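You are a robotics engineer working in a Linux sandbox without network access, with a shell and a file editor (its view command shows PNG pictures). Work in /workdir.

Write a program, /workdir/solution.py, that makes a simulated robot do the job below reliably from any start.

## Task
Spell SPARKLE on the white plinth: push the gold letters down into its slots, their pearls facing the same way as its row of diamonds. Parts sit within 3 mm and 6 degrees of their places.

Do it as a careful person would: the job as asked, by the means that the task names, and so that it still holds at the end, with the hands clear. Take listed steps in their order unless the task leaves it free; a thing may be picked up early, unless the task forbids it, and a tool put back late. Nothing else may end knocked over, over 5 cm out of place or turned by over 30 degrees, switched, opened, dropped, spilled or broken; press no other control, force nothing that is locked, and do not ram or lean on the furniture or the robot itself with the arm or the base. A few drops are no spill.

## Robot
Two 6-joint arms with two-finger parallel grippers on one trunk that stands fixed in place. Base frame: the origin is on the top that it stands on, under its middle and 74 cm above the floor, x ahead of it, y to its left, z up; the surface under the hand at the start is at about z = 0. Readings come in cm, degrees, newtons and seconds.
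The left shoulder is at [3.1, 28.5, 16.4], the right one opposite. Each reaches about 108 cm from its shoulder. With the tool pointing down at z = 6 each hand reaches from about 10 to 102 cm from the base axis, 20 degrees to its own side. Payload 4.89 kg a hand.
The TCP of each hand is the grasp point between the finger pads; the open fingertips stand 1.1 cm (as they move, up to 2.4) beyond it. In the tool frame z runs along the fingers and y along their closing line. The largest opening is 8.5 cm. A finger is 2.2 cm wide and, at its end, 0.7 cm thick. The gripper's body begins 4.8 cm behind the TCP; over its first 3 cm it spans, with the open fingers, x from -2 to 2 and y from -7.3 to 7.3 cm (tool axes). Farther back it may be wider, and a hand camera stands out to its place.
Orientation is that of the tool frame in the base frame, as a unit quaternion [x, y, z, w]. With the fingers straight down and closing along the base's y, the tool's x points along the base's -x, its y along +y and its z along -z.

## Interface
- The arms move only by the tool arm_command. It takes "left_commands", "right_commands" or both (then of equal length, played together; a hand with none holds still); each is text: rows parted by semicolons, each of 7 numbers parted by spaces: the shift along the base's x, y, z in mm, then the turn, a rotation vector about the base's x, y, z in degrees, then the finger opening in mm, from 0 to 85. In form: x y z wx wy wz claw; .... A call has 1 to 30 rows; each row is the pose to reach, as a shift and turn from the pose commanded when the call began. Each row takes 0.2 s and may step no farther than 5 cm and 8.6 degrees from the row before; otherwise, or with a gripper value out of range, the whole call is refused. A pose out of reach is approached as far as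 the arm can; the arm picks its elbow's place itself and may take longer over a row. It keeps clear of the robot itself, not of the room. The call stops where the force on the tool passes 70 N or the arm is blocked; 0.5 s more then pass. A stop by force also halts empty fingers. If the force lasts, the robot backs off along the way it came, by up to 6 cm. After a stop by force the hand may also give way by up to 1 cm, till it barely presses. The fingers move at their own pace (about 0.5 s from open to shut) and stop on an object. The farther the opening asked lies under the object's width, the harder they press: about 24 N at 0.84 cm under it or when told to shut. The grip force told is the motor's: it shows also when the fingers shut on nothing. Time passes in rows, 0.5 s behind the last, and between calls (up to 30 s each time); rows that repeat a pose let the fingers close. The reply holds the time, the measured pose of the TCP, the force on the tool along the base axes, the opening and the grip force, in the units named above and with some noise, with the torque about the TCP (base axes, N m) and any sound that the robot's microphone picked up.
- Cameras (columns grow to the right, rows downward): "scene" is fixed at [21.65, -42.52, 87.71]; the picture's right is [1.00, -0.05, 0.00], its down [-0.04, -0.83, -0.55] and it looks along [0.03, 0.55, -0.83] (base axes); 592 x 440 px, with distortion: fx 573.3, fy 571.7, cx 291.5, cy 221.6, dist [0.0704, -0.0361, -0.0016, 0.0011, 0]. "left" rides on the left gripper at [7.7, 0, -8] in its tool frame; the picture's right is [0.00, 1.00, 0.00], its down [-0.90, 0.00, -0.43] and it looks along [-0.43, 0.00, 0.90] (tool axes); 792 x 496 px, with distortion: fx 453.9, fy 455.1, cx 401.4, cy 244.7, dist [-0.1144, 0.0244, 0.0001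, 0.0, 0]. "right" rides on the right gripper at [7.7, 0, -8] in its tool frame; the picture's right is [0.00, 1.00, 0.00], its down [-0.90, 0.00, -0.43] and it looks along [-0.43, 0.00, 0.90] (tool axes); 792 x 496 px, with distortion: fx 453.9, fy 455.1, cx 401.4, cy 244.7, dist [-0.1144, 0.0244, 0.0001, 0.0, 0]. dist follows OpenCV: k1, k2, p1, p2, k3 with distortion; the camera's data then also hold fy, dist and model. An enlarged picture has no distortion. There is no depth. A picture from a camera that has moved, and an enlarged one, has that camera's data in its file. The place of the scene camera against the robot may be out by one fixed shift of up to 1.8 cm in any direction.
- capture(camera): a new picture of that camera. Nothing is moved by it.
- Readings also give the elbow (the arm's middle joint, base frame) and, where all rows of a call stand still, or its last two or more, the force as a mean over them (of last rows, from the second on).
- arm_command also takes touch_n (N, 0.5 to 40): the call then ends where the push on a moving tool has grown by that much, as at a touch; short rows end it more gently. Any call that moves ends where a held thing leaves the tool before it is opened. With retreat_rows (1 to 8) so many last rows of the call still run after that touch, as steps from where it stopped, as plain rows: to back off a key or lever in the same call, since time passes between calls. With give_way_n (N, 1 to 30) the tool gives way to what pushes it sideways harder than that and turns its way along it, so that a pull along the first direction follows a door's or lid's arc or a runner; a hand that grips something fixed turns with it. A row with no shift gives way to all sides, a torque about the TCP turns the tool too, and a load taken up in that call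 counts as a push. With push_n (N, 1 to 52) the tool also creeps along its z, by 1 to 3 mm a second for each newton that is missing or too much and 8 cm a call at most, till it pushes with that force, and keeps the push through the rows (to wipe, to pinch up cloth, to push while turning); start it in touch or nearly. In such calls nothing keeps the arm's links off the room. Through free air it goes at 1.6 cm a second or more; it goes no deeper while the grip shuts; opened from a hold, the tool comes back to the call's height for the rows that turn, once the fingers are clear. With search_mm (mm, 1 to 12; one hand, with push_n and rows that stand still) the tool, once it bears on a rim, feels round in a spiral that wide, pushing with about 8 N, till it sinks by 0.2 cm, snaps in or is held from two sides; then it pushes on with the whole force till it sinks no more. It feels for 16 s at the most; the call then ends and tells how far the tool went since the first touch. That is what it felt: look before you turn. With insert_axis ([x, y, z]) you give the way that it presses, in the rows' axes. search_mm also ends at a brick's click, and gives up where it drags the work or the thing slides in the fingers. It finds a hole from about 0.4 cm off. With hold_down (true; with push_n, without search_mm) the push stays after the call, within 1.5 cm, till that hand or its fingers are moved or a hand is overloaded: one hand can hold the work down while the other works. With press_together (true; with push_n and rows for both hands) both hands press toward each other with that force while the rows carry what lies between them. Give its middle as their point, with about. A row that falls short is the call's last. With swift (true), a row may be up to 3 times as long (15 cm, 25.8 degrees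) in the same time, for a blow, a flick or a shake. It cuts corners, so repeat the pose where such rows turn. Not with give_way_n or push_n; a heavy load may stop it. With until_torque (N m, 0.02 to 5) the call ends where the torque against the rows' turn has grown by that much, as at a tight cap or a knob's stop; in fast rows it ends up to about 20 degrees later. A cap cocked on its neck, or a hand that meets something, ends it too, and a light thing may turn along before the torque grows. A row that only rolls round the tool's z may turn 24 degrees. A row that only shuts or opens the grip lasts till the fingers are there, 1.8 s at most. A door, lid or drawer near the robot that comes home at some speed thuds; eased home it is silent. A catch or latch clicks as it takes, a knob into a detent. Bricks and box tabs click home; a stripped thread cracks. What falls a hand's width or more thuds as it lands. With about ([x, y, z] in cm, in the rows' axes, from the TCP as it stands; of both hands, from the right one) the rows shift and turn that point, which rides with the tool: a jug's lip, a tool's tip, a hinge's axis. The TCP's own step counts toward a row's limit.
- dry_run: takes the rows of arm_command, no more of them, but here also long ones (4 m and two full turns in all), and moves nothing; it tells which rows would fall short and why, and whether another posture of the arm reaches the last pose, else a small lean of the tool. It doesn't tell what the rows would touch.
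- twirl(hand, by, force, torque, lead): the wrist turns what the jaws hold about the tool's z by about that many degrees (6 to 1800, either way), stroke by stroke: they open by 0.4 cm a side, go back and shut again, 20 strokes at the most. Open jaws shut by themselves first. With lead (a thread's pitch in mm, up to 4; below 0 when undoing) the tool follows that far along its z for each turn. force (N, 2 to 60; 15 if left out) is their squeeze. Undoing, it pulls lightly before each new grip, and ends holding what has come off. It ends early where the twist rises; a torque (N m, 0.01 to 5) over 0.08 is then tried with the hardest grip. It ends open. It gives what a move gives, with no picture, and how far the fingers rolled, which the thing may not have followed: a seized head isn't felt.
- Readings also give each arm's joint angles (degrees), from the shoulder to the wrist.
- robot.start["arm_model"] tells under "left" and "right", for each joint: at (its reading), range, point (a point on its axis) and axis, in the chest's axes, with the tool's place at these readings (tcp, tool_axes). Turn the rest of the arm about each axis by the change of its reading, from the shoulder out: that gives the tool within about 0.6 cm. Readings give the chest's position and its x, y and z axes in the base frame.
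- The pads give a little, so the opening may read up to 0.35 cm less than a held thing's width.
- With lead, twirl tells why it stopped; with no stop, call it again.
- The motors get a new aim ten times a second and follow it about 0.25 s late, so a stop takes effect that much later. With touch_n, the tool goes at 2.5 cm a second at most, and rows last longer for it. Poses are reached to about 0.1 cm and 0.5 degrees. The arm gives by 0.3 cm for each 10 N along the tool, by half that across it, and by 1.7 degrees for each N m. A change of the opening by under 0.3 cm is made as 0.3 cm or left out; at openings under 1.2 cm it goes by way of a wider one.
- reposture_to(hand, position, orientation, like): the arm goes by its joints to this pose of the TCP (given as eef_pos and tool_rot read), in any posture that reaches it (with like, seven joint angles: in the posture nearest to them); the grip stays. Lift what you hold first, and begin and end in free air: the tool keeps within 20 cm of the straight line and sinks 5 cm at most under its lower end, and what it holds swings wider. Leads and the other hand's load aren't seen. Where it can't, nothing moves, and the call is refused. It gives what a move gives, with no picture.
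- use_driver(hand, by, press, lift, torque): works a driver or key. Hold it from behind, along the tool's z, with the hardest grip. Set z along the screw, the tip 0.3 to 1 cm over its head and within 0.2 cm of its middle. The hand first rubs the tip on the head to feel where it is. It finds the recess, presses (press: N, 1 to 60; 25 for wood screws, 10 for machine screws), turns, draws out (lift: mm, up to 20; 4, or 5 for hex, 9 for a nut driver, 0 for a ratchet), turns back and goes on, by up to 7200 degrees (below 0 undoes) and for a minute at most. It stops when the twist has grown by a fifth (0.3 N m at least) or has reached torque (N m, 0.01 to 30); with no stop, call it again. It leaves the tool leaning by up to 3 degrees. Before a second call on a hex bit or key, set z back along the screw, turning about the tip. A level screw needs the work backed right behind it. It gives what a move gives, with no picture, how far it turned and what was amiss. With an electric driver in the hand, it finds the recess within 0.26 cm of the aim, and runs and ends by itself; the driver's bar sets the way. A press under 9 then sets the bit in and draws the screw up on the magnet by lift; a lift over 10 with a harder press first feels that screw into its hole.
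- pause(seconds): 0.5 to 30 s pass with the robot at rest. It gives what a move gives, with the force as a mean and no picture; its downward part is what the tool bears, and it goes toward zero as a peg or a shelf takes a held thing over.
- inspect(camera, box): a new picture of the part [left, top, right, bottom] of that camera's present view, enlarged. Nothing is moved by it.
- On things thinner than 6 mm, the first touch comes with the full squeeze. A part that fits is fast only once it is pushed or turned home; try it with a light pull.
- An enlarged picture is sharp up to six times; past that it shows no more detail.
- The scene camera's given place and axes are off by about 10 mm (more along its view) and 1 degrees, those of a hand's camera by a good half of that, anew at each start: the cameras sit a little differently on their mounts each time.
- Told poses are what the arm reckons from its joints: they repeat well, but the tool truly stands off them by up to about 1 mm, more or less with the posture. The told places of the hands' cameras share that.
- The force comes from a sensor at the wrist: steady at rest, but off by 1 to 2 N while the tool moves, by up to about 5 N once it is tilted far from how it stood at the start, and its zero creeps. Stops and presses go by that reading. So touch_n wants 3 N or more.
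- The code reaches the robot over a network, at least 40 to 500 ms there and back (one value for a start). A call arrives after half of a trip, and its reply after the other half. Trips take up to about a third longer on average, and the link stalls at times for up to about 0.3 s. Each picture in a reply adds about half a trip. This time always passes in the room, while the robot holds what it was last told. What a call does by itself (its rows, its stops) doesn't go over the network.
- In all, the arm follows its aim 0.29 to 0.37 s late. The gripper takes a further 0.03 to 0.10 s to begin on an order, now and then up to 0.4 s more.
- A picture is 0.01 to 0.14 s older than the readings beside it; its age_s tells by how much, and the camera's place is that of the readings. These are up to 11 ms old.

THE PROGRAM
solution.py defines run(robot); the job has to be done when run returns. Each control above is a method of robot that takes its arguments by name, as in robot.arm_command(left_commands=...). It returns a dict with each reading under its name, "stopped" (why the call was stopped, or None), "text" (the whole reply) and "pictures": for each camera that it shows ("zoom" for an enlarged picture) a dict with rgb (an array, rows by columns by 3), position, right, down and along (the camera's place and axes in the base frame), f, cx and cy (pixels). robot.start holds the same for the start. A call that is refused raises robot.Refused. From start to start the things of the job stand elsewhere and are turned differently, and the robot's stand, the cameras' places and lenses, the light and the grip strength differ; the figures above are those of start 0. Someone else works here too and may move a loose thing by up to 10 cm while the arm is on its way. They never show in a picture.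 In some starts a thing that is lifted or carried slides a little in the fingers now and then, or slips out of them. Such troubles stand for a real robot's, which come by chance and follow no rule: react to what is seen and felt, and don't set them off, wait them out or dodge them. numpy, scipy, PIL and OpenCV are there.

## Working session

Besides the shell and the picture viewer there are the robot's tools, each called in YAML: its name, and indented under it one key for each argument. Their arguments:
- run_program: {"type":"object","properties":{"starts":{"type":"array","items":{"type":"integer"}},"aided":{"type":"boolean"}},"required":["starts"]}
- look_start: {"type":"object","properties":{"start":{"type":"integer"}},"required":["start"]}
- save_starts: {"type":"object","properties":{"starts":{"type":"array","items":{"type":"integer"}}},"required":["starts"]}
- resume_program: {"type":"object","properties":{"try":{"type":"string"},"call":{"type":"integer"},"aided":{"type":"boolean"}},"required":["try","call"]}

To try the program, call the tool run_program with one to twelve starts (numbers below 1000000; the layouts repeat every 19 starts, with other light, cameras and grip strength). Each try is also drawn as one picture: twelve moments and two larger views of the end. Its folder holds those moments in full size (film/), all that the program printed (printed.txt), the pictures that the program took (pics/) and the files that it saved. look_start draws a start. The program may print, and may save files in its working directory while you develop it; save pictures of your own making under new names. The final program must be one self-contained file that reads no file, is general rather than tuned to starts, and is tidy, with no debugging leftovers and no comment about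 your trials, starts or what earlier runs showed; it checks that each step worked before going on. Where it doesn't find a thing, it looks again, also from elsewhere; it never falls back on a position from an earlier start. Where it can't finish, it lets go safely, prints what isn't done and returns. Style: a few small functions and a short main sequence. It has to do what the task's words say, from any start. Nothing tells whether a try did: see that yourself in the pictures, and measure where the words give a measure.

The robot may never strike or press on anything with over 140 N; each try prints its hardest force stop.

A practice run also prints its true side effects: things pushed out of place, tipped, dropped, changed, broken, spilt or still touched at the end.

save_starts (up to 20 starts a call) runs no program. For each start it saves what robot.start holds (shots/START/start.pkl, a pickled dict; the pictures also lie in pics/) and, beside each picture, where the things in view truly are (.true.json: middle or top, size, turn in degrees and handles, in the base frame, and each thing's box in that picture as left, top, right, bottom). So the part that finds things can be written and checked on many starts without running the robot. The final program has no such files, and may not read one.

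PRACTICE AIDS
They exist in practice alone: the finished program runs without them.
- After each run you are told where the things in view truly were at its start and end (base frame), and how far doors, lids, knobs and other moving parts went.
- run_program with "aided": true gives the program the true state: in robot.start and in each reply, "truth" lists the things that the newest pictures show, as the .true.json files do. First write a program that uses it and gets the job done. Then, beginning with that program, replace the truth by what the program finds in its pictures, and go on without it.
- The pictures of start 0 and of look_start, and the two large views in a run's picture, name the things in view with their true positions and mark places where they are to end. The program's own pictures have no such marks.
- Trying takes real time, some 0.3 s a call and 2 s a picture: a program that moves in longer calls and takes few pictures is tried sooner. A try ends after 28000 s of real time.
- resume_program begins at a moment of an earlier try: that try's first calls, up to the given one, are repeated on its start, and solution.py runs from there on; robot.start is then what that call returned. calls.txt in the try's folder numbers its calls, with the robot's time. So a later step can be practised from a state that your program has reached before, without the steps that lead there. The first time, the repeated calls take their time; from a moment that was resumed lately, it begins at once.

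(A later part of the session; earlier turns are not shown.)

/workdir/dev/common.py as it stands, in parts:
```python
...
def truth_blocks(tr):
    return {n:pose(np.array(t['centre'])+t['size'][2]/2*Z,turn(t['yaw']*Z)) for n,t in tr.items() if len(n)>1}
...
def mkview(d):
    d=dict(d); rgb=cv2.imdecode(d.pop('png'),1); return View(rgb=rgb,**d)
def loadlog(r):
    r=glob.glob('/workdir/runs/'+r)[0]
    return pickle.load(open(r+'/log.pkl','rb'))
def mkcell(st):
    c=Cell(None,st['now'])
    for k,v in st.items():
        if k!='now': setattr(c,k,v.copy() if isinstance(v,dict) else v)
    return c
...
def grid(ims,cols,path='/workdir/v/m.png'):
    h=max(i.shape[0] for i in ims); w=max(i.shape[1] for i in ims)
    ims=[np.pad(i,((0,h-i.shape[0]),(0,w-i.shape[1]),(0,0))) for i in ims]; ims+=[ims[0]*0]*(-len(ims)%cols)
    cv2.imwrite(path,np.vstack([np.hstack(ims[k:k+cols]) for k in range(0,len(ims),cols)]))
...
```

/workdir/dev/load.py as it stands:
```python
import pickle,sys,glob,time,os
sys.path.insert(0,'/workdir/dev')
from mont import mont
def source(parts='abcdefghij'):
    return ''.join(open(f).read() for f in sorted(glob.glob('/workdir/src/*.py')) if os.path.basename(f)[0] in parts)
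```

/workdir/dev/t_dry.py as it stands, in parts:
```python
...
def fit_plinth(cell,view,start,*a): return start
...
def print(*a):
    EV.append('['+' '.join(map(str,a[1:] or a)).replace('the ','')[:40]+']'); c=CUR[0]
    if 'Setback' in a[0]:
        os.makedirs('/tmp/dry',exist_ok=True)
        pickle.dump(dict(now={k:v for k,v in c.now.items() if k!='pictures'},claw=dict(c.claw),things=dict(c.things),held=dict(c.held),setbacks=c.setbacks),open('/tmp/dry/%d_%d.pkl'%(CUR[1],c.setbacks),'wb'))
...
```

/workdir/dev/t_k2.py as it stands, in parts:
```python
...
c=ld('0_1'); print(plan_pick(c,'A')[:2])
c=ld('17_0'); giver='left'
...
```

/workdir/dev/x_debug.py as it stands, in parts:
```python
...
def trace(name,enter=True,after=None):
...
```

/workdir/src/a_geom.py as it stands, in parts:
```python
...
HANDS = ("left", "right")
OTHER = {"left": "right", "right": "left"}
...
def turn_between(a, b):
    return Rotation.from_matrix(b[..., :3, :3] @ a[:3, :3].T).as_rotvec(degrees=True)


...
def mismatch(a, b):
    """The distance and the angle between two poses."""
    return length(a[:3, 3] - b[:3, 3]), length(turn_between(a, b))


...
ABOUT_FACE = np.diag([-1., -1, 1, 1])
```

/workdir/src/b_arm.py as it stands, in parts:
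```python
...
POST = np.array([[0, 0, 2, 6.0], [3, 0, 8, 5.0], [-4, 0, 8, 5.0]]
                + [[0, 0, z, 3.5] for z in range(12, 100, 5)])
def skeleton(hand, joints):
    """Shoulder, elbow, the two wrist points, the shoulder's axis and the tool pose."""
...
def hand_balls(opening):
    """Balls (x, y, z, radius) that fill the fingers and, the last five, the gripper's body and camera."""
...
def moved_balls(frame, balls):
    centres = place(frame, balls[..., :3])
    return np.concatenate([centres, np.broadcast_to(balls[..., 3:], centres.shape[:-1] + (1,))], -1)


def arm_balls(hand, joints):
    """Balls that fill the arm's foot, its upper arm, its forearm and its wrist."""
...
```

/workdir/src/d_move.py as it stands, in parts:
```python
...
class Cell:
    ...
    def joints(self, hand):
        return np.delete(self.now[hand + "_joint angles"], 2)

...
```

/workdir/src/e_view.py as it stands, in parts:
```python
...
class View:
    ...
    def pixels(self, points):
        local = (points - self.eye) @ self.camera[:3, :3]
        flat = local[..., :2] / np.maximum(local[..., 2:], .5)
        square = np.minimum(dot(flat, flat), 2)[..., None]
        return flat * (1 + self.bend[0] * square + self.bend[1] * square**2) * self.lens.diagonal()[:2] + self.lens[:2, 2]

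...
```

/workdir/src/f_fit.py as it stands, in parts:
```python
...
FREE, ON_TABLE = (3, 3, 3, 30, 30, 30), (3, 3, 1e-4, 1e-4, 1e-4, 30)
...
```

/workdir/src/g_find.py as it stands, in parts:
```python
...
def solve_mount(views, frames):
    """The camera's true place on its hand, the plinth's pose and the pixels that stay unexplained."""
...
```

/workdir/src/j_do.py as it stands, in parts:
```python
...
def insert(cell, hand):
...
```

```bash
cd /workdir; n=$(grep -n "K does not" runs/016_start35/trace.txt | head -1 | cut -d: -f1); sed -n "$((n-85)),$((n+3))p" runs/016_start35/trace.txt | grep -v "^[a-z]\|measure_hold" | cut -c1-230
```

```text
 301  729.2  > insert right
 304  736.9   > sight_slot right (left)
 306  736.9       fit plinth share 0.97 moved 0.05 0.0
 306  736.9      fit plinth share 0.91 moved 0.36 0.3
 306  736.9       fit R share 0.94 moved 0.43 0.6
 306  736.9      held R at [35.05, 7.12, 14.05] yaw 161.4 tilt 1 | true [35.1, 6.8, 14.0] 161.0 0 grip P([-0.13, 0.23, 4.67] r[178.1, -0.9, -22.8]) open 1.2
 308  742.8   > sight_slot right (left)
 310  742.8       fit plinth share 0.97 moved 0.01 0.0
 310  742.8      fit plinth share 0.83 moved 0.32 0.2
 310  742.8       fit R share 0.94 moved 0.02 0.3
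 310  742.8      held R at [34.95, 6.71, 7.4] yaw 160.9 tilt 0 | true [35.0, 6.4, 7.3] 160.0 1 grip P([-0.11, 0.23, 4.67] r[178.1, -1.3, -22.8]) open 1.2
 312  748.7    STOP stopped in row 16 (right hand): the force on the tool changed by as much as was asked; the commanded pose now lies on the row's line, as far along as the tool got [[-3.3, 3.2, 2.4], [0.3, 0.5, 0.9]]
 312  748.7   > sight_slot right (left)
 314  748.7       fit plinth share 0.97 moved 0.00 0.0
 314  748.7      fit plinth share 0.83 moved 0.32 0.1
 314  748.7       fit R share 0.93 moved 0.01 0.3
 314  748.7      held R at [34.91, 6.74, 5.24] yaw 161.1 tilt 0 | true [34.9, 6.5, 5.2] 160.0 1 grip P([-0.1, 0.21, 4.67] r[178.2, -1.7, -22.9]) open 1.2
 316  753.9  > fetch
 316  753.9     plan P (2.55 right P([-2.33, -0.1, 5.32] r[142.8, 0.0, 109.6]) 1.20) cpu 0.5
 316  753.9     plan K (0.49 left P([-0.0, -0.1, 3.61] r[180.0, 0.0, 0.0]) 1.20) cpu 1.3
 316  753.9   > pick K left P([-0.0, -0.1, 3.61] r[180.0, 0.0, 0.0]) 1.20
 319  762.7      fit K share 0.92 moved 0.06 0.1
 322  769.6      closed 1.2 want 1.20
 324  773.3  > insert left
 328  784.7   > sight_slot left (right)
 330  784.7       fit plinth share 0.96 moved 0.50 0.9
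 330  784.7      fit plinth share 0.12 moved 0.10 0.1
 330  784.7       fit K share 0.80 moved 0.28 0.4
 330  784.7      held K at [30.03, 8.42, 13.63] yaw 160.8 tilt 0 | true [30.1, 8.4, 13.8] 161.0 0 grip P([-0.25, -0.12, 3.79] r[180.0, -0.1, 0.1]) open 1.2
 332  790.8   > sight_slot left (right)
 334  790.8       fit plinth share 0.97 moved 0.01 0.0
 334  790.8      fit plinth share 0.08 moved 0.03 0.0
 334  790.8       fit K share 0.84 moved 0.15 0.3
 334  790.8      held K at [30.23, 7.86, 7.32] yaw 161.7 tilt 0 | true [30.2, 7.8, 7.6] 161.0 0 grip P([-0.18, -0.04, 3.88] r[180.0, -0.6, 0.4]) open 1.2
 336  795.8    STOP stopped in row 10 (left hand): the force on the tool changed by as much as was asked; the commanded pose now lies on the row's line, as far along as the tool got [[-1.1, -0.1, 1.3], [-1.0, 0.0, -1.0]]
 336  795.8   > sight_slot left (right)
 338  795.8       fit plinth share 0.96 moved 0.00 0.0
 338  795.8      fit plinth share 0.08 moved 0.02 0.0
 338  795.8       fit K share 0.76 moved 0.01 0.1
 338  795.8      held K at [30.2, 7.78, 6.13] yaw 161.6 tilt 0 | true [30.2, 7.7, 6.4] 161.0 1 grip P([-0.18, -0.04, 3.88] r[180.0, -0.4, 0.3]) open 1.2
 339  798.4   > sight_slot left (right)
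 341  798.4       fit plinth share 0.97 moved 0.00 0.0
 341  798.4      fit plinth share 0.09 moved 0.05 0.0
 341  798.4       fit K share 0.83 moved 0.05 0.2
 341  798.4      held K at [30.16, 7.75, 7.37] yaw 161.5 tilt 0 | true [30.2, 7.7, 7.6] 161.0 1 grip P([-0.22, -0.08, 3.88] r[179.9, -0.3, 0.5]) open 1.2
 343  803.3    STOP stopped in row 10 (left hand): the force on the tool changed by as much as was asked; the commanded pose now lies on the row's line, as far along as the tool got [[-1.0, -0.2, 1.1], [-0.6, 0.1, -1.4]]
 343  803.3   > sight_slot left (right)
 345  803.3       fit plinth share 0.96 moved 0.00 0.0
 345  803.3      fit plinth share 0.09 moved 0.03 0.0
 345  803.3       fit K share 0.76 moved 0.06 0.3
 345  803.3      held K at [30.19, 7.84, 6.14] yaw 161.5 tilt 0 | true [30.2, 7.8, 6.4] 161.0 1 grip P([-0.21, -0.04, 3.86] r[-179.9, -0.0, -0.4]) open 1.2
 346  805.8   > sight_slot left (right)
 348  805.8       fit plinth share 0.96 moved 0.00 0.0
 348  805.8      fit plinth share 0.09 moved 0.05 0.0
 348  805.8       fit K share 0.84 moved 0.06 0.1
 348  805.8      held K at [30.15, 7.84, 7.38] yaw 161.4 tilt 0 | true [30.1, 7.8, 7.6] 161.0 1 grip P([-0.2, -0.07, 3.9] r[180.0, 0.0, 0.5]) open 1.2
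 350  810.6    STOP stopped in row 9 (left hand): the force on the tool changed by as much as was asked; the commanded pose now lies on the row's line, as far along as the tool got [[-0.9, -0.2, 1.4], [-1.1, 0.0, -1.9]]
 350  810.6   > sight_slot left (right)
 352  810.6       fit plinth share 0.96 moved 0.00 0.0
 352  810.6      fit plinth share 0.08 moved 0.04 0.0
 352  810.6       fit K share 0.77 moved 0.03 0.2
 352  810.6      held K at [30.32, 8.01, 6.14] yaw 162.0 tilt 0 | true [30.3, 7.9, 6.4] 162.0 1 grip P([-0.2, -0.04, 3.88] r[180.0, -0.1, 0.3]) open 1.2
 353  813.2   > sight_slot left (right)
 355  813.2       fit plinth share 0.96 moved 0.00 0.0
 355  813.2      fit plinth share 0.08 moved 0.05 0.0
 355  813.2       fit K share 0.83 moved 0.02 0.1
 355  813.2      held K at [30.29, 8.02, 7.37] yaw 162.1 tilt 0 | true [30.3, 8.0, 7.6] 162.0 1 grip P([-0.18, -0.05, 3.88] r[180.0, -0.2, 0.4]) open 1.2
 357  818.2    STOP stopped in row 10 (left hand): the force on the tool changed by as much as was asked; the commanded pose now lies on the row's line, as far along as the tool got [[-1.1, -0.2, 1.3], [-0.7, -0.1, -1.5]]
 357  818.2   > sight_slot left (right)
 359  818.2       fit plinth share 0.96 moved 0.00 0.0
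 359  818.2      fit plinth share 0.09 moved 0.04 0.0
 359  818.2       fit K share 0.76 moved 0.04 0.1
 359  818.2      held K at [30.18, 7.68, 6.15] yaw 161.5 tilt 0 | true [30.2, 7.6, 6.4] 161.0 0 grip P([-0.19, -0.08, 3.87] r[-180.0, 0.3, -0.4]) open 1.2
Setback: K does not go into its slot
 361  822.8  > insert left
 364  826.9   > sight_slot left (right)
 366  826.9       fit plinth share 0.97 moved 0.05 0.0
```

```bash
cd /workdir; for r in runs/01[156]*; do echo $r $(grep "  mount" $r/trace.txt | sed 's/.*mount (P(//; s/) P(.*)//; s/ r\[/ r[/' | cut -c1-60 | tr '\n' '|') $(grep "  mount" $r/trace.txt | awk '{print $NF}' | tr '\n' ' '); done; awk '$1+0<=77' runs/016_start35/trace.txt | cut -c1-200 | head -120
```

```text
runs/011_start1 [0.35, -0.01, -0.26] r[0.0, 0.6, 0.4]|[0.07, -0.1, -1.01] r[-0.4, 0.4, 0.0]| 0.42) 0.42)
runs/011_start12 [0.47, 0.43, 0.36] r[-0.3, 0.6, -0.1]|[0.46, -0.17, -0.16] r[-0.1, -0.3, 0.2]| 0.36) 0.34)
runs/011_start14 [0.64, 0.26, 0.09] r[0.1, 0.6, -0.2]|[-0.05, 0.05, 0.91] r[-0.1, -0.5, -0.2]| 0.28) 0.30)
runs/011_start2 [0.03, -0.19, -0.22] r[0.5, -0.3, -0.3]|[0.82, 0.36, 0.24] r[-0.0, -0.1, -0.1]| 0.75) 0.35)
runs/015_start10 [-0.12, -0.33, 0.57] r[-0.6, -0.2, 0.1]|[0.53, -0.03, -0.27] r[0.0, -0.2, 0.0]| 0.45) 0.26)
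runs/015_start11 [0.96, 0.26, -0.6] r[-0.4, -0.3, 0.5]|[0.07, 0.24, 0.77] r[0.3, -0.3, 0.5]| 0.34) 0.41)
runs/015_start13 [0.43, -0.07, -0.93] r[-0.3, -0.3, -0.1]|[0.03, 0.28, -0.23] r[0.2, 0.0, 0.3]| 0.36) 0.29)
runs/015_start15 [0.03, 0.38, -0.11] r[-0.1, -0.1, 0.1]|[-0.1, 0.34, 0.73] r[-0.4, 0.5, 0.2]| 0.34) 0.41)
runs/015_start16 [0.05, 0.15, 0.39] r[0.0, 0.4, -0.1]|[-0.12, 0.59, 0.19] r[0.0, 0.1, -0.0]| 0.35) 0.29)
runs/015_start17 [-0.38, -0.83, 0.31] r[-0.4, -0.0, -0.0]|[0.05, -0.04, -1.6] r[-0.1, 0.2, 0.2]| 0.33) 0.33)
runs/015_start18 [0.22, 0.03, -1.1] r[-0.3, -0.1, -0.4]|[-0.73, 0.4, -0.77] r[-0.3, 1.0, -0.3]| 0.32) 0.31)
runs/015_start3 [-0.13, -0.05, -1.13] r[-0.4, 0.1, -0.4]|[-0.64, 0.47, -0.01] r[-0.0, -0.2, 0.0]| 0.38) 0.68)
runs/015_start5 [-0.14, -0.23, 0.04] r[-0.2, 0.1, -0.5]|[0.3, -0.21, -1.53] r[0.1, 0.4, 0.1]| 0.45) 0.40)
runs/015_start6 [0.43, 0.17, -0.54] r[-0.0, 0.0, 0.9]|[0.32, 0.7, 0.35] r[0.3, 0.6, 0.5]| 0.36) 0.30)
runs/015_start8 [-0.17, 0.19, -1.52] r[-0.4, -0.3, -0.5]|[-0.25, -0.39, 1.27] r[-0.3, -0.2, 0.3]| 0.24) 0.27)
runs/015_start9 [0.23, 0.34, -0.1] r[0.5, -0.4, 0.2]|[-0.05, -0.19, -0.5] r[0.1, 0.2, 0.7]| 0.75) 0.32)
runs/016_start19 [0.12, -0.35, -0.03] r[-0.8, 0.0, -0.3]|[0.13, 0.45, 0.0] r[-0.6, -0.2, -0.0]| 0.40) 0.32)
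runs/016_start22 [0.33, -0.61, 0.36] r[-0.4, 0.3, 0.2]|[0.49, 0.33, -0.59] r[0.0, 0.2, 0.2]| 0.32) 0.41)
runs/016_start28 [0.11, -0.56, -0.06] r[-0.7, 0.1, -0.1]|[-0.04, -0.45, 0.71] r[0.2, -0.3, -0.1]| 0.71) 0.29)
runs/016_start34 [0.03, 0.06, -0.97] r[-0.3, -0.1, -0.7]|[0.15, -0.17, 0.48] r[-0.2, 0.0, 0.1]| 0.47) 0.35)
runs/016_start35 [0.01, -0.03, 0.15] r[0.2, 0.7, 0.1]|[0.3, -0.09, -1.16] r[0.5, -0.4, -0.0]| 0.26) 0.36)
runs/016_start36 [-0.01, -0.23, 0.18] r[0.8, -0.2, -0.0]|[0.18, 0.2, -0.13] r[1.0, -0.2, 0.8]| 0.50) 0.58)
runs/016_start37 [-0.1, -0.41, 0.07] r[-0.1, 0.8, 0.1]|[-0.08, -0.28, -0.39] r[0.1, -0.2, -0.2]| 0.41) 0.37)
   0    0.0  > survey
  20   34.6   > calibrate left
  23   43.1       fit plinth share 0.96 moved 0.78 1.3
  26   51.9       fit plinth share 0.97 moved 0.83 0.8
  28   56.3       fit plinth share 0.94 moved 0.55 1.3
  31   64.1       fit plinth share 0.97 moved 0.61 0.8
  31   64.1      mount (P([0.01, -0.03, 0.15] r[0.2, 0.7, 0.1]) P([34.97, 6.58, 2.8] r[-0.0, 0.0, 161.0]) 0.26)
  31   64.1   > calibrate right
  34   74.0       fit plinth share 0.96 moved 1.35 1.5
  36   78.8       fit plinth share 0.96 moved 1.05 0.3
  38   82.8       fit plinth share 0.95 moved 1.19 0.4
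  40   88.1       fit plinth share 0.97 moved 1.30 1.0
  40   88.1      mount (P([0.3, -0.09, -1.16] r[0.5, -0.4, -0.0]) P([34.87, 6.48, 2.8] r[0.0, 0.0, 161.5]) 0.36)
  40   88.1   > find_stands [10]
  40   88.1      fit stand 1 share 0.88 moved 0.13 0.0
  40   88.1      fit stand 2 share 0.85 moved 0.20 0.2
  40   88.1      fit stand 3 share 0.07 moved 0.34 0.1
  40   88.1   > find_front
  42   94.3       fit plinth share 0.97 moved 0.20 0.6
  42   94.3    = diamond_evidence 1.94 cpu 0.0
  45  102.2       fit plinth share 0.91 moved 0.52 0.7
  45  102.2    = diamond_evidence -3.92 cpu 0.0
  45  102.2   > examine [45.97, 39.07, 1.45] ()
  51  118.2    = recognise (A P([44.87, 38.1, 0.65] r[47.3, 95.6, 95.8]) True) cpu 2.6
  51  118.2   = examine True cpu 2.8
  51  118.2   > examine [36.52, 38.68, 4.87] [3]
  55  127.2    = recognise (E P([36.5, 38.8, 2.09] r[0.3, 0.1, -90.3]) True) cpu 2.0
  55  127.2   = examine True cpu 2.2
  55  127.2   > examine [43.22, -10.77, 1.56] [5]
  61  145.2    = recognise (S P([42.26, -11.3, 0.37] r[65.6, 72.9, 71.1]) True) cpu 2.5
  61  145.2   = examine True cpu 2.8
  61  145.2   > examine [35.81, -11.32, 4.82] [8]
  61  145.2    = recognise (R P([36.06, -11.68, 1.86] r[1.1, -1.6, -87.4]) False) cpu 2.2
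  63  153.7    = recognise (R P([35.96, -11.69, 1.82] r[0.1, -0.8, -87.6]) False) cpu 2.9
  66  166.2    = recognise (R P([35.92, -11.66, 1.86] r[-0.1, -0.4, -87.9]) True) cpu 2.7
  66  166.2   = examine True cpu 8.2
  66  166.2   > examine [36.45, 45.96, 3.79] [10]
  66  166.2    = recognise (K P([36.46, 46.0, 2.07] r[0.1, 0.4, -89.7]) True) cpu 2.7
  66  166.2   = examine True cpu 2.7
  66  166.2   > examine [27.47, 37.05, 4.84] [10]
  69  180.6    = recognise (T P([27.46, 37.15, 2.02] r[-0.2, 0.2, -89.6]) True) cpu 2.6
  69  180.6   = examine True cpu 2.7
  69  180.6   > examine [21.47, -13.0, 3.55] [11]
  73  194.2    = recognise (P P([22.22, -15.69, 2.08] r[-85.2, 66.9, 86.7]) False) cpu 2.3
  77  210.4    = recognise (P P([22.38, -15.57, 2.21] r[-86.2, 60.9, 81.0]) True) cpu 2.7
  77  210.4   = examine True cpu 5.3
  77  210.4   > examine [26.8, -12.45, 3.84] [14]
  77  210.4    = recognise (L P([26.72, -13.01, 2.17] r[0.7, 0.5, -90.2]) True) cpu 2.8
  77  210.4   = examine True cpu 2.8
  77  210.4     plinth at [34.9, 6.13, 1.4] yaw 161.6 tilt 0 | true [35.0, 6.5, 1.4] 161.0 0
  77  210.4     stand 1 at [31.92, 41.63, 1.0] yaw 90.0 tilt 0 | true [32.0, 41.5, 1.0] -90.0 0
  77  210.4     stand 2 at [31.18, -15.9, 1.0] yaw 89.8 tilt 0
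  77  210.4     A at [46.78, 39.55, 0.66] yaw 127.3 tilt 90 | true [46.8, 39.5, 0.7] 127.0 90
  77  210.4     E at [36.5, 38.79, 4.49] yaw -90.3 tilt 0 | true [36.5, 38.7, 4.4] -90.0 0
  77  210.4     S at [44.65, -11.12, 0.38] yaw 94.1 tilt 90 | true [44.6, -11.0, 0.7] 94.0 90
  77  210.4     R at [35.91, -11.64, 4.26] yaw -87.9 tilt 0 | true [35.8, -11.5, 4.4] -90.0 0
  77  210.4     K at [36.47, 45.99, 4.47] yaw -89.7 tilt 0 | true [36.5, 45.9, 4.4] -90.0 0
  77  210.4     T at [27.47, 37.15, 4.42] yaw -89.6 tilt 0 | true [27.5, 37.1, 4.4] -90.0 0
  77  210.4     P at [21.59, -13.3, 2.07] yaw -65.7 tilt 93 | true [21.7, -13.3, 2.1] -71.0 94
  77  210.4     L at [26.72, -13.04, 4.57] yaw -90.2 tilt 1 | true [26.8, -13.0, 4.4] -90.0 0
  77  210.4  > fetch
  77  210.4     plan S (1.80 right P([0.0, 2.15, 0.74] r[83.7, 83.7, -58.6]) 4.40) cpu 1.2
  77  210.4   > pick S right P([0.0, 2.15, 0.74] r[83.7, 83.7, -58.6]) 4.40
left_eef_pos: [-17.12, 7.57, 45.46]
left_tool_rot: [0.794, 0.607, 0.023, -0.034]
left_contact_force: [-0.7, -0.4, 0.4]
left_torque: [0.05, -0.1, -0.02]
left_opening: 2.64
left_grasp_force: 0.1
left_joint angles: [104.1, -8.7, 0.0, 80.9, 67.8, 88.5, -1.1]
left_elbow: [6.91, 48.4, 58.4]
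left hand out of reach, approached as far as the arm can: row 2 (row 2: the arm would meet the robot's body; short by 1.2 cm and 2.0 degrees)
right_eef_pos: [44.64, 21.07, 20.41]
right_tool_rot: [-0.635, 0.71, 0.243, 0.184]
right_contact_force: [-1.1, -0.1, -1.5]
right_torque: [0.1, -0.15, -0.14]
right_opening: 4.39
right_grasp_force: 41.9
right_joint angles: [38.7, 24.9, 0.0, 93.4, 140.0, 61.3, -39.2]
right_elbow: [19.51, -30.29, 54.98]
left joints allow a turn about the tool's z of: [100.0, -170.0]
chest position: [-0.01, -0.01, 16.41]
chest axes: [[1.0, 0.0, 0.0], [0.0, 1.0, 0.0], [0.0, 0.0, 1.0]]
Setback: the left arm fell short
Setback: S has turned in the left hand
Setback: S has turned in the left hand
Setback: S has shifted in the left hand
Setback: the left hand did not get a proper grip on A
Setback: K does not go into its slot
Setback: K does not go into its slot
Setback: K does not go into its slot
Setback: K does not go into its slot
Setback: K does not go into its slot
Setback: K does not go into its slot
SPARKLE stands complete.
```

```bash
cd /workdir/dev; cat > t_cal.py <<'EOF'
exec(open('/workdir/dev/common.py').read())
L=loadlog(sys.argv[1]); V={h:[] for h in HANDS}
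for e in L:
    if e[0]=='view' and 'plinth' in e[5] and e[2][-1] in('calibrate','find_front','sight_slot','check_word','insert','relocate_plinth'): V[e[3]['hand']].append(e)
for h in HANDS:
    print(h,V[h][0][3]['lens'].round(1).tolist(),V[h][0][3]['bend'])
    views=[];frames=[];last=None
    M=mkcell(V[h][-1][4]).mount[h]
    for e in V[h]:
        v=mkview(e[3]); c=mkcell(e[4])
        if last is not None and mismatch(last,v.told)[0]<3: continue
        last=v.told; v.camera=v.told@M
        t=truth_blocks({'plinth':e[5]['plinth']})['plinth']
        if t[:3,0]@c.things['plinth'][:3,0]<0: t=t@ABOUT_FACE
        f=fit_plinth(c,v,t,FREE)
        if f is None: continue
        d=f[:3,3]-t[:3,3]
        print('  ',e[1],e[2][-1][:6],'eye',(v.eye-t[:3,3]).round(0),'right',v.camera[:3,0].round(1),'err',d.round(2),'cam',(d@v.camera[:3,:3]).round(2),'rot cam',(turn_between(t,f)@v.camera[:3,:3]).round(2),c.joints(h).round())
        views.append(v);frames.append(f)
        if len(views)>=16: break
    m,p,r=solve_mount(views,frames); print('  all:',m[:3,3].round(2),Rotation.from_matrix(m[:3,:3]).as_rotvec(degrees=True).round(2),p[:3,3].round(2),r,'was',M[:3,3].round(2),Rotation.from_matrix(M[:3,:3]).as_rotvec(degrees=True).round(2))
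EOF
timeout 500 python3 t_cal.py 016_start35
```

```text
left [[453.9, 0.0, 401.4], [0.0, 455.1, 244.7], [0.0, 0.0, 1.0]] [-1.144e-01  2.440e-02  1.000e-04  0.000e+00  0.000e+00]
   23 calibr eye [10. -3. 24.] right [ 0.9 -0.5 -0. ] err [-0.03  0.09 -0.01] cam [-0.07 -0.06  0.01] rot cam [-0.48  0.18  0.08] [ 44.  19.  96. 107. 113. -74.]
   26 calibr eye [ 4. 23. 24.] right [-0.9  0.5  0. ] err [-0.03  0.09 -0.  ] cam [ 0.07  0.04 -0.04] rot cam [ 0.16 -0.02  0.06] [-23.   7. 121.  62.  56.  14.]
   28 calibr eye [-8.  3. 24.] right [0. 1. 0.] err [-0.02  0.08 -0.  ] cam [ 0.08 -0.02  0.  ] rot cam [ 0.31 -0.43  0.08] [ 26.   2. 114.  91.  78.  24.]
   31 calibr eye [ -1. -17.  29.] right [ 1.  -0.1  0.3] err [-0.04  0.08  0.  ] cam [-0.04 -0.08  0.02] rot cam [-0.18 -0.04  0.  ] [ 59.  41.  57.  54. 125. -13.]
   42 find_f eye [ 4. 20. 15.] right [ 1.  -0.2  0. ] err [-0.04  0.13 -0.02] cam [-0.06 -0.1  -0.07] rot cam [0.3  0.08 0.1 ] [  7. -11. 135. 122.  70. -93.]
   107 sight_ eye [ 7. -2. 21.] right [0.3 0.9 0. ] err [-0.04  0.13  0.01] cam [ 0.11 -0.07 -0.05] rot cam [ 0.05 -0.56 -0.19] [ 30.  17.  98. 114.  89.  11.]
   182 insert eye [18. 19. 19.] right [ 1.  -0.2  0. ] err [-0.01  0.17 -0.07] cam [-0.03 -0.14 -0.11] rot cam [0.27 0.1  0.08] [   0.    4.  113.  111.   56. -102.]
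   281 insert eye [ 9. 22. 19.] right [ 0.6  0.4 -0.7] err [-0.03  0.21 -0.02] cam [ 0.07 -0.12 -0.16] rot cam [0.06 0.11 0.13] [ -5.  10. 108.  78.  56. -69.]
   304 insert eye [ 4. 24. 19.] right [ 0.1  0.5 -0.9] err [-0.06  0.22  0.01] cam [ 0.1  -0.1  -0.18] rot cam [0.31 0.16 0.13] [-11.  12. 112.  68.  55. -55.]
   330 sight_ eye [-12.   5.  20.] right [0.3 0.9 0. ] err [-0.04  0.09 -0.01] cam [ 0.07 -0.07 -0.02] rot cam [ 0.27 -1.22 -0.48] [ 35.  -7. 126. 120.  90.  16.]
   334 sight_ eye [-12.   4.  14.] right [0.3 0.9 0. ] err [-0.    0.1  -0.02] cam [ 0.1  -0.04  0.01] rot cam [ 0.29 -1.44 -0.68] [ 36.   0. 131. 132.  90.  17.]
   366 sight_ eye [-12.   4.  20.] right [0.3 0.9 0. ] err [-0.06  0.1  -0.04] cam [ 0.08 -0.1  -0.  ] rot cam [ 0.29 -0.78 -0.3 ] [ 36.  -6. 125. 119.  90.  17.]
   370 sight_ eye [-12.   4.  14.] right [0.3 1.  0. ] err [-0.02  0.09  0.02] cam [ 0.08 -0.04 -0.03] rot cam [ 0.09 -0.99 -0.41] [ 36.   1. 131. 131.  90.  18.]
   402 sight_ eye [-12.   4.  20.] right [0.3 0.9 0. ] err [-0.04  0.08 -0.01] cam [ 0.06 -0.05 -0.02] rot cam [ 0.15 -0.68 -0.23] [ 36.  -6. 125. 119.  90.  17.]
   406 sight_ eye [-12.   4.  14.] right [0.3 0.9 0. ] err [0.   0.09 0.  ] cam [ 0.09 -0.02 -0.01] rot cam [ 0.22 -1.23 -0.57] [ 36.   1. 131. 131.  90.  17.]
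   438 sight_ eye [-12.   4.  20.] right [0.3 1.  0. ] err [-0.06  0.09 -0.01] cam [ 0.07 -0.08 -0.03] rot cam [ 0.19 -0.47 -0.19] [ 37.  -7. 127. 122.  91.  19.]
  all: [ 0.03 -0.06  0.18] [0.09 0.65 0.05] [34.97  6.6   2.8 ] 1.0184511842385198 was [ 0.01 -0.03  0.15] [0.17 0.73 0.09]
right [[453.9, 0.0, 401.4], [0.0, 455.1, 244.7], [0.0, 0.0, 1.0]] [-1.144e-01  2.440e-02  1.000e-04  0.000e+00  0.000e+00]
   34 calibr eye [10. -3. 25.] right [ 1.  0. -0.] err [-0.12 -0.03 -0.01] cam [-0.12  0.02  0.02] rot cam [-0.9  -0.5  -0.44] [ 23.   8. 115. 132.  66. 115.]
   36 calibr eye [ 1. 18. 30.] right [-0.1  0.9 -0.4] err [-0.11  0.    0.03] cam [-0.   -0.12  0.  ] rot cam [-0.01 -0.45 -0.45] [47. 61. 16. 31. 77. 48.]
   38 calibr eye [-9.  3. 25.] right [-0.  1. -0.] err [-0.13 -0.03 -0.01] cam [-0.03 -0.13  0.02] rot cam [ 0.2  -0.62 -0.39] [43. 20. 92. 92. 72. 40.]
   40 calibr eye [ -1. -18.  31.] right [ 1.  -0.1  0.2] err [-0.15 -0.01 -0.  ] cam [-0.15 -0.   -0.04] rot cam [-0.39 -0.23 -0.44] [  0. -20. 147. 147.  39.  96.]
   45 find_f eye [ -4. -21.  16.] right [-1.   0.2 -0. ] err [-0.06 -0.22 -0.12] cam [ 0.02 -0.25 -0.07] rot cam [ 0.3   0.01 -0.37] [ 30.  -4. 133. 142.  75. -48.]
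   105 insert eye [ 10. -30.  20.] right [-0.8  0.4  0.4] err [-0.09 -0.18 -0.24] cam [-0.1  -0.29 -0.04] rot cam [ 0.2   0.   -0.33] [  2.   2. 118. 114.  52. -57.]
   164 reloca eye [ 1.  0. 41.] right [ 1. -0. -0.] err [-0.11  0.05 -0.01] cam [-0.11 -0.05  0.01] rot cam [-0.19 -0.21 -0.42] [ 32.  -6. 105. 112.  67. 125.]
   184 sight_ eye [22. -8. 23.] right [-0.3 -0.9 -0. ] err [ 0.13 -0.26 -0.43] cam [ 0.21 -0.37  0.3 ] rot cam [ 2.31 -0.89 -1.17] [  33.   20.   94.  114.   90. -129.]
   188 sight_ eye [22. -8. 16.] right [-0.3 -0.9 -0. ] err [ 0.03 -0.21  0.11] cam [ 0.18 -0.04 -0.14] rot cam [-0.98 -1.14 -0.79] [  33.   24.  100.  123.   91. -128.]
   251 reloca eye [ 2. -0. 41.] right [ 0.9 -0.5 -0. ] err [-0.04  0.05  0.01] cam [-0.06 -0.02 -0.01] rot cam [ 0.35 -0.21 -0.41] [ 38.  -9. 110. 124.  79. 161.]
   283 sight_ eye [-4.  2. 23.] right [ 0.3  0.9 -0. ] err [-0.2 -0.1 -0.1] cam [-0.16 -0.19  0.03] rot cam [ 0.26 -1.15 -0.92] [ 42.  15. 101. 116.  90.  61.]
   287 sight_ eye [-4.  1. 16.] right [0.3 0.9 0. ] err [-0.18 -0.06 -0.08] cam [-0.12 -0.17  0.01] rot cam [ 0.1  -1.07 -0.87] [ 41.  19. 107. 126.  90.  60.]
   306 sight_ eye [-10.   4.  20.] right [ 0.3  0.9 -0. ] err [-0.16 -0.13 -0.18] cam [-0.17 -0.2   0.07] rot cam [ 0.08 -1.75 -1.86] [ 52.  14. 105. 124. 104.  70.]
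   310 sight_ eye [-10.   4.  13.] right [0.3 0.9 0. ] err [-0.17 -0.08 -0.12] cam [-0.13 -0.18  0.01] rot cam [ 0.15 -0.34 -0.54] [ 51.  18. 111. 134. 104.  71.]
   328 insert eye [-10. -29.  23.] right [-0.8  0.4  0.4] err [-0.04 -0.18 -0.09] cam [-0.08 -0.15 -0.11] rot cam [ 0.01 -0.27 -0.4 ] [  5. -30. 136. 102.  51. -53.]
   472 insert eye [-10. -26.  14.] right [-1.   0.2 -0. ] err [ 0.01 -0.2  -0.12] cam [-0.04 -0.18 -0.15] rot cam [ 0.09 -0.15 -0.38] [ 11. -26. 155. 150.  48. -61.]
  all: [ 0.25  0.09 -1.17] [ 0.55 -0.24  0.41] [34.95  6.4   2.8 ] 0.8456172268735483 was [ 0.3  -0.09 -1.16] [ 0.51 -0.38 -0.04]
```

```bash
cd /workdir; for r in 016_start34 016_start36 016_start37 016_start19; do echo == $r; grep -A22 "SHORT" runs/$r/trace.txt | grep -E "SHORT|out of reach|_joint angles|eef_pos" | cut -c1-200 | awk '/SHORT/{print; next} {a[NR]=$0} /out of reach/{print}  /joint angles/{print} /eef_pos/{print}' | head -48; done
```

```text
== 016_start34
  15   36.2   SHORT P([-3.18, 24.5, 62.83] r[109.6, 142.8, -0.0]) t: 36.2
left_eef_pos: [37.69, 21.51, 58.8]
left_joint angles: [12.1, -7.2, 0.0, 58.6, 51.3, 90.0, -34.1]
left hand out of reach, approached as far as the arm can: row 5 (row 5: the arm would meet the other arm; short by 1.4 cm and 1.0 degrees)
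right_eef_pos: [25.26, 20.25, 37.01]
right_joint angles: [56.0, 14.4, 0.0, 73.1, 94.1, 77.0, 85.4]
 638 2087.6    SHORT P([-17.65, 5.51, 46.4] r[-142.8, -109.6, 0.0]) t: 2087.6
left_eef_pos: [-13.36, 6.9, 50.72]
left_joint angles: [94.3, -15.2, 0.0, 80.6, 70.2, 82.2, -6.5]
left hand out of reach, approached as far as the arm can: row 19 (row 19: the arm would meet the robot's body; short by 2.7 cm and 4.0 degrees)
right_eef_pos: [27.55, 18.27, 17.64]
right_joint angles: [55.2, 15.3, 0.0, 105.3, 138.3, 82.0, -23.8]
 639 2089.2    SHORT P([-15.75, 12.61, 62.26] r[-142.8, -109.6, 0.0]) t: 2089.2
left_eef_pos: [-14.36, 8.29, 54.66]
left_joint angles: [97.9, -12.0, 0.0, 71.0, 62.4, 85.0, -4.6]
left hand out of reach, approached as far as the arm can: row 3 (row 3: the arm would meet the robot's body; short by 2.5 cm and 2.0 degrees)
right_eef_pos: [27.55, 18.28, 17.64]
right_joint angles: [55.2, 15.3, 0.0, 105.3, 138.3, 82.0, -23.8]
 640 2090.5    SHORT P([-7.4, 27.48, 62.83] r[127.3, 127.3, -0.0]) t: 2090.5
left_eef_pos: [-14.11, 8.68, 54.96]
left_joint angles: [97.6, -12.3, 0.0, 70.7, 61.7, 84.9, -4.4]
left hand out of reach, approached as far as the arm can: row 1 (row 1: the arm would meet the robot's body; short by 0.9 cm and 1.0 degrees)
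right_eef_pos: [27.55, 18.28, 17.64]
right_joint angles: [55.2, 15.3, 0.0, 105.3, 138.3, 82.0, -23.8]
 641 2091.8    SHORT P([-10.7, 31.44, 62.83] r[-142.8, -109.6, 0.0]) t: 2091.8
left_eef_pos: [-14.11, 8.68, 54.96]
left_joint angles: [97.6, -12.3, 0.0, 70.7, 61.7, 84.9, -4.4]
left hand out of reach, approached as far as the arm can: row 1 (row 1: the arm would meet the robot's body; short by 1.6 cm and 0.0 degrees)
right_eef_pos: [27.55, 18.28, 17.64]
right_joint angles: [55.2, 15.3, 0.0, 105.3, 138.3, 82.0, -23.8]
 642 2093.0    SHORT P([-3.18, 24.5, 62.83] r[109.6, 142.8, -0.0]) t: 2093.0
left_eef_pos: [-14.11, 8.68, 54.96]
left_joint angles: [97.6, -12.3, 0.0, 70.7, 61.7, 84.9, -4.4]
left hand out of reach, approached as far as the arm can: row 1 (row 1: the arm would meet the robot's body; short by 1.5 cm and 2.0 degrees)
right_eef_pos: [27.55, 18.28, 17.64]
right_joint angles: [55.2, 15.3, 0.0, 105.3, 138.3, 82.0, -23.8]
 918 3038.8    SHORT P([-15.75, 12.61, 62.26] r[-142.8, -109.6, 0.0]) t: 3038.8
left_eef_pos: [-9.73, 12.24, 61.91]
left_joint angles: [97.2, -8.2, 0.0, 53.3, 44.7, 93.6, -11.1]
left hand out of reach, approached as far as the arm can: row 19 (row 19: the arm would meet the robot's body; short by 2.1 cm and 2.0 degrees)
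right_eef_pos: [25.09, 22.61, 16.49]
right_joint angles: [53.0, 22.3, 0.0, 96.0, 124.8, 65.1, -130.2]
== 016_start36
 239  504.6   SHORT P([-7.12, 11.61, 24.95] r[-106.1, 67.4, -56.0]) t: 504.6
left_eef_pos: [-7.94, 13.11, 28.17]
left_joint angles: [115.6, -1.2, 0.0, 104.1, 63.1, 123.3, -81.7]
left hand out of reach, approached as far as the arm can: row 19 (row 19: the arm would meet the robot's body; short by 0.7 cm and 6.0 degrees)
right_eef_pos: [16.63, 28.27, 16.35]
right_joint angles: [75.8, 33.8, 0.0, 73.9, 107.1, 105.6, -87.3]
 288  613.3    SHORT P([-17.65, 5.51, 46.4] r[-142.8, -109.6, 0.0]) t: 613.3
left_eef_pos: [-13.28, 7.52, 50.44]
left_joint angles: [99.1, -11.3, 0.0, 76.3, 64.8, 89.6, -0.2]
left hand out of reach, approached as far as the arm can: row 14 (row 14: the arm would meet the robot's body; short by 2.6 cm and 2.0 degrees)
right_eef_pos: [20.55, -8.52, 62.24]
right_joint angles: [45.0, -4.9, 0.0, 49.8, 44.7, 90.1, 0.1]
 376  866.3   SHORT P([13.61, 18.33, 16.55] r[-106.1, 67.4, -56.0]) t: 866.3
left_eef_pos: [13.03, 16.49, 19.93]
left_joint angles: [89.5, -17.3, 0.0, 140.0, 104.1, 146.5, -134.6]
left hand out of reach, approached as far as the arm can: row 3 (row 3: the arm would meet the robot's body; short by 1.4 cm and 4.0 degrees)
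right_eef_pos: [26.75, 25.5, 16.38]
right_joint angles: [61.8, 31.2, 0.0, 76.9, 108.1, 89.7, -101.2]
== 016_start37
  46  116.6    SHORT P([13.97, 16.97, 13.43] r[0.0, 160.5, -0.0]) t: 116.6
left_eef_pos: [-17.16, 5.56, 44.52]
left_joint angles: [104.1, -8.8, 0.0, 83.3, 73.8, 89.6, 1.0]
left hand out of reach, approached as far as the arm can: row 2 (row 2: the arm would meet the robot's body; short by 1.4 cm and 1.0 degrees)
right_eef_pos: [34.98, 17.79, 13.36]
right_joint angles: [47.3, 32.2, 0.0, 78.4, 97.2, 76.0, -134.3]
== 016_start19
 242  591.3   SHORT P([7.51, 11.55, 10.81] r[-13.3, 133.9, 4.3]) t: 591.3
left_eef_pos: [44.77, 26.75, 22.49]
left_joint angles: [-30.7, 13.6, 0.0, 116.6, 39.9, 36.4, -20.6]
right_eef_pos: [8.44, 11.78, 11.45]
right_joint angles: [79.3, 13.7, 0.0, 113.5, 132.1, 103.8, 67.1]
right hand out of reach, approached as far as the arm can: row 9 (row 9: the arm would meet the robot's body; short by 0.2 cm and 4.0 degrees)
 243  592.8   SHORT P([7.51, 11.55, 8.41] r[-13.3, 133.9, 4.3]) t: 592.8
left_eef_pos: [44.77, 26.76, 22.49]
left_joint angles: [-30.7, 13.6, 0.0, 116.6, 39.9, 36.4, -20.6]
right_eef_pos: [8.44, 11.79, 11.46]
right_joint angles: [79.3, 13.7, 0.0, 113.5, 132.2, 103.9, 67.1]
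right hand out of reach, approached as far as the arm can: row 3 (row 3: the arm would meet the robot's body; short by 0.4 cm and 4.0 degrees)
 245  594.6   SHORT P([8.44, 11.79, 10.51] r[-16.5, 164.5, 1.2]) t: 594.6
left_eef_pos: [44.77, 26.76, 22.49]
left_joint angles: [-30.7, 13.6, 0.0, 116.6, 39.9, 36.4, -20.6]
right_eef_pos: [8.45, 11.85, 11.24]
right_joint angles: [79.3, 13.9, 0.0, 113.6, 132.5, 103.8, 67.1]
right hand out of reach, approached as far as the arm can: row 2 (row 2: the arm would meet the robot's body; short by 0.7 cm and 0.0 degrees)
 247  596.3   SHORT P([7.55, 11.59, 10.73] r[-13.1, 131.5, 4.6]) t: 596.3
left_eef_pos: [44.77, 26.75, 22.49]
left_joint angles: [-30.7, 13.6, 0.0, 116.6, 39.9, 36.3, -20.6]
right_eef_pos: [8.46, 11.85, 11.21]
right_joint angles: [79.3, 13.9, 0.0, 113.6, 132.6, 103.8, 67.1]
right hand out of reach, approached as far as the arm can: row 1 (row 1: the arm would meet the robot's body; short by 0.1 cm and 4.0 degrees)
 248  597.4   SHORT P([7.55, 11.59, 8.33] r[-13.1, 131.5, 4.6]) t: 597.4
left_eef_pos: [44.77, 26.75, 22.49]
left_joint angles: [-30.7, 13.6, 0.0, 116.6, 39.9, 36.4, -20.6]
right_eef_pos: [8.46, 11.84, 11.2]
right_joint angles: [79.3, 14.0, 0.0, 113.6, 132.6, 103.8, 67.1]
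right hand out of reach, approached as far as the arm can: row 2 (row 2: the arm would meet the robot's body; short by 0.3 cm and 3.0 degrees)
 252  600.8   SHORT P([7.66, 11.4, 10.73] r[-13.1, 131.7, 4.7]) t: 600.8
left_eef_pos: [44.77, 26.75, 22.49]
left_joint angles: [-30.7, 13.6, 0.0, 116.6, 39.9, 36.4, -20.6]
right_eef_pos: [8.48, 11.82, 11.18]
right_joint angles: [79.3, 14.0, 0.0, 113.6, 132.6, 103.9, 67.1]
right hand out of reach, approached as far as the arm can: row 1 (row 1: the arm would meet the robot's body; short by 0.1 cm and 4.0 degrees)
 253  602.0   SHORT P([7.66, 11.4, 8.33] r[-13.1, 131.7, 4.7]) t: 602.0
left_eef_pos: [44.77, 26.75, 22.49]
left_joint angles: [-30.7, 13.6, 0.0, 116.6, 39.9, 36.4, -20.6]
right_eef_pos: [8.48, 11.82, 11.18]
right_joint angles: [79.3, 14.0, 0.0, 113.6, 132.6, 103.9, 67.1]
right hand out of reach, approached as far as the arm can: row 2 (row 2: the arm would meet the robot's body; short by 0.3 cm and 3.0 degrees)
 255  603.6   SHORT P([8.48, 11.82, 10.57] r[-16.5, 164.5, 1.0]) t: 603.6
left_eef_pos: [44.77, 26.76, 22.49]
left_joint angles: [-30.7, 13.6, 0.0, 116.6, 39.9, 36.4, -20.6]
right_eef_pos: [8.48, 11.82, 11.18]
right_joint angles: [79.3, 14.0, 0.0, 113.6, 132.6, 103.9, 67.1]
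right hand out of reach, approached as far as the arm can: row 1 (row 1: the arm would meet the robot's body; short by 0.3 cm and 0.0 degrees)
```

```bash
cd /workdir/dev; cat > t_short.py <<'EOF'
exec(open('/workdir/dev/common.py').read())
import re
seen=set()
for r in sorted(glob.glob('/workdir/runs/01[156]*/trace.txt')):
    T=open(r).read()
    for m in re.finditer(r'SHORT P.*?chest position',T,re.S):
        t=m.group(0); J={h:np.delete(eval(re.search(h+r'_joint angles: (\[.*?\])',t).group(1)),2) for h in HANDS}
        op={h:round(float(re.search(h+r'_opening: (\S+)',t).group(1)),1) for h in HANDS}
        w=re.search(r'(left|right) hand out of reach.*?\((.*?)\)\n',t)
        if not w: continue
        h=w.group(1); key=tuple((J[h]/3).round())
        if key in seen: continue
        seen.add(key)
        def parts(h):
            foot,upper,fore,end=arm_balls(h,J[h]); return dict(foot=foot,upper=upper,fore=fore,end=end,grip=moved_balls(skeleton(h,J[h])[-1],hand_balls(op[h])))
        P=parts(h); out=[]
        obs={'post':POST}|{'o'+k:v for k,v in parts(OTHER[h]).items()}
        for a,A in P.items():
            for b,B in obs.items():
                D=cdist(A[:,:3],B[:,:3])-A[:,3:]-B[:,3]; i,j=np.unravel_index(D.argmin(),D.shape); out.append((D.min(),a,i,b,A[i,:3].round(),B[j,:3].round()))
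        for a in('end','grip'):
            for b in('foot','upper'):
                A,B=P[a],P[b]; D=cdist(A[:,:3],B[:,:3])-A[:,3:]-B[:,3]; i,j=np.unravel_index(D.argmin(),D.shape); out.append((D.min(),a,i,b,A[i,:3].round(),B[j,:3].round()))
        out.sort(key=lambda x:x[0]); print(r[14:25],h[0],J[h].round(),w.group(2)[8:60]); print('      ',[(round(float(o[0]),1),o[1],int(o[2]),o[3],o[4].tolist(),o[5].tolist()) for o in out[:2]])
EOF
python3 t_short.py
```

```text
011_start12 r [57. 11. 74. 90. 79. 70.] he arm would meet the other arm; short by 1.4 cm and
       [(3.9, 'grip', 65, 'oupper', [17.0, 17.0, 50.0], [7.0, 24.0, 52.0]), (4.5, 'grip', 65, 'ofore', [17.0, 17.0, 50.0], [6.0, 22.0, 57.0])]
011_start12 l [-43. -19. 101.  66.  75.  78.] he arm would meet the other arm; short by 1.4 cm and
       [(3.9, 'upper', 5, 'ogrip', [8.0, 25.0, 47.0], [17.0, 17.0, 50.0]), (4.6, 'fore', 2, 'ogrip', [6.0, 22.0, 57.0], [17.0, 17.0, 50.0])]
011_start14 r [52. 13. 64. 71. 80. 27.] he arm would meet the other arm; short by 1.4 cm and
       [(4.5, 'grip', 29, 'ofore', [25.0, 18.0, 51.0], [15.0, 23.0, 56.0]), (5.0, 'grip', 27, 'oupper', [24.0, 18.0, 48.0], [15.0, 25.0, 51.0])]
011_start2/ l [  96.  -14.  142.   98.  147. -129.] the arm would meet the robot's body; short by 0.5 cm
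       [(4.9, 'grip', 65, 'post', [5.0, 9.0, 24.0], [0.0, 0.0, 22.0]), (7.4, 'grip', 46, 'ogrip', [13.0, 21.0, 22.0], [17.0, 29.0, 26.0])]
015_start17 l [  94.  -13.  143.  103.  147. -144.] the arm would meet the robot's body; short by 0.4 cm
       [(4.0, 'grip', 65, 'post', [5.0, 9.0, 22.0], [0.0, 0.0, 22.0]), (7.7, 'end', 9, 'post', [-5.0, 15.0, 26.0], [0.0, 0.0, 27.0])]
016_start19 r [ 79.  14. 114. 132. 104.  67.] he arm would meet the robot's body; short by 0.2 cm 
       [(-6.1, 'end', 4, 'post', [0.0, -0.0, 34.0], [0.0, 0.0, 32.0]), (4.0, 'grip', 65, 'post', [-2.0, 10.0, 19.0], [0.0, 0.0, 17.0])]
016_start19 l [-84. -20. 134.  70.  86.   4.] he arm would meet the robot's body; short by 1.3 cm 
       [(2.6, 'grip', 10, 'foot', [21.0, 50.0, 15.0], [21.0, 41.0, 16.0]), (6.6, 'grip', 10, 'upper', [21.0, 50.0, 15.0], [20.0, 39.0, 21.0])]
016_start34 l [ 12.  -7.  59.  51.  90. -34.] he arm would meet the other arm; short by 1.4 cm and
       [(-0.6, 'grip', 57, 'oend', [33.0, 17.0, 63.0], [29.0, 15.0, 62.0]), (4.2, 'grip', 41, 'ogrip', [34.0, 19.0, 58.0], [27.0, 17.0, 52.0])]
016_start34 l [ 94. -15.  81.  70.  82.  -6.] the arm would meet the robot's body; short by 2.7 cm
       [(4.0, 'grip', 28, 'post', [-6.0, 6.0, 57.0], [0.0, 0.0, 57.0]), (5.1, 'end', 7, 'post', [-10.0, 9.0, 77.0], [0.0, 0.0, 77.0])]
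016_start34 l [ 98. -12.  71.  62.  85.  -5.] he arm would meet the robot's body; short by 2.5 cm 
       [(5.6, 'grip', 25, 'post', [-8.0, 7.0, 58.0], [0.0, 0.0, 57.0]), (7.3, 'end', 7, 'post', [-12.0, 10.0, 81.0], [0.0, 0.0, 82.0])]
016_start34 l [ 98. -12.  71.  62.  85.  -4.] he arm would meet the robot's body; short by 0.9 cm 
       [(5.7, 'grip', 25, 'post', [-7.0, 7.0, 58.0], [0.0, 0.0, 57.0]), (7.3, 'end', 7, 'post', [-12.0, 10.0, 81.0], [0.0, 0.0, 82.0])]
016_start34 l [ 97.  -8.  53.  45.  94. -11.] the arm would meet the robot's body; short by 2.1 cm
       [(5.9, 'grip', 25, 'post', [-4.0, 10.0, 66.0], [0.0, 0.0, 67.0]), (8.4, 'end', 9, 'post', [-11.0, 12.0, 81.0], [0.0, 0.0, 82.0])]
016_start35 l [104.  -9.  81.  68.  88.  -1.] he arm would meet the robot's body; short by 1.2 cm 
       [(3.9, 'end', 0, 'post', [-1.0, 12.0, 70.0], [0.0, 0.0, 72.0]), (4.3, 'fore', 11, 'post', [-2.0, 12.0, 70.0], [0.0, 0.0, 72.0])]
016_start36 l [116.  -1. 104.  63. 123. -82.] the arm would meet the robot's body; short by 0.7 cm
       [(4.3, 'end', 0, 'post', [-9.0, 8.0, 50.0], [0.0, 0.0, 52.0]), (4.7, 'foot', 3, 'ogrip', [6.0, 42.0, 18.0], [10.0, 30.0, 25.0])]
016_start36 l [ 99. -11.  76.  65.  90.  -0.] the arm would meet the robot's body; short by 2.6 cm
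       [(4.6, 'grip', 27, 'post', [-7.0, 6.0, 56.0], [0.0, 0.0, 57.0]), (7.0, 'end', 7, 'post', [-13.0, 7.0, 77.0], [0.0, 0.0, 77.0])]
016_start36 l [  90.  -17.  140.  104.  146. -135.] he arm would meet the robot's body; short by 1.4 cm 
       [(5.3, 'grip', 65, 'post', [8.0, 8.0, 28.0], [0.0, 0.0, 27.0]), (5.5, 'end', 9, 'post', [-3.0, 13.0, 30.0], [0.0, 0.0, 32.0])]
016_start37 l [104.  -9.  83.  74.  90.   1.] he arm would meet the robot's body; short by 1.4 cm 
       [(3.6, 'end', 0, 'post', [-1.0, 11.0, 69.0], [0.0, 0.0, 67.0]), (4.0, 'fore', 11, 'post', [-2.0, 12.0, 69.0], [0.0, 0.0, 67.0])]
```

```bash
cd /workdir; ls runs/016_start19/film | head -20; python3 - <<'EOF'
import sys; sys.path.insert(0,'/workdir/dev')
exec(open('/workdir/dev/common.py').read())
L=loadlog('016_start19'); ims=[]
for e in L:
    if e[0]=='view':
        v=mkview(e[3]); P=np.array([[0,0,z] for z in (20,34,50,70)],float); loc=(P-v.eye)@v.camera[:3,:3]; px=v.pixels(P)
        ok=(loc[:,2]>5)&(px[:,0]>20)&(px[:,0]<770)&(px[:,1]>10)&(px[:,1]<486)
        if ok[1:].any():
            im=v.rgb[:,:,::-1].copy()
            for p,o in zip(px,ok):
                if o: cv2.circle(im,tuple(p.astype(int)),5,(0,0,255),2)
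            ims.append((ok.sum(),e[1],im))
ims.sort(key=lambda x:-x[0]); print([(a,b) for a,b,_ in ims])
if ims: grid([i[2] for i in ims[:4]],2)
EOF
```

```text
00_0s.png
01_41s.png
02_80s.png
03_107s.png
04_155s.png
05_243s.png
06_352s.png
07_488s.png
08_680s.png
09_797s.png
10_931s.png
11_1078s.png
[(np.int64(2), 271)]
```

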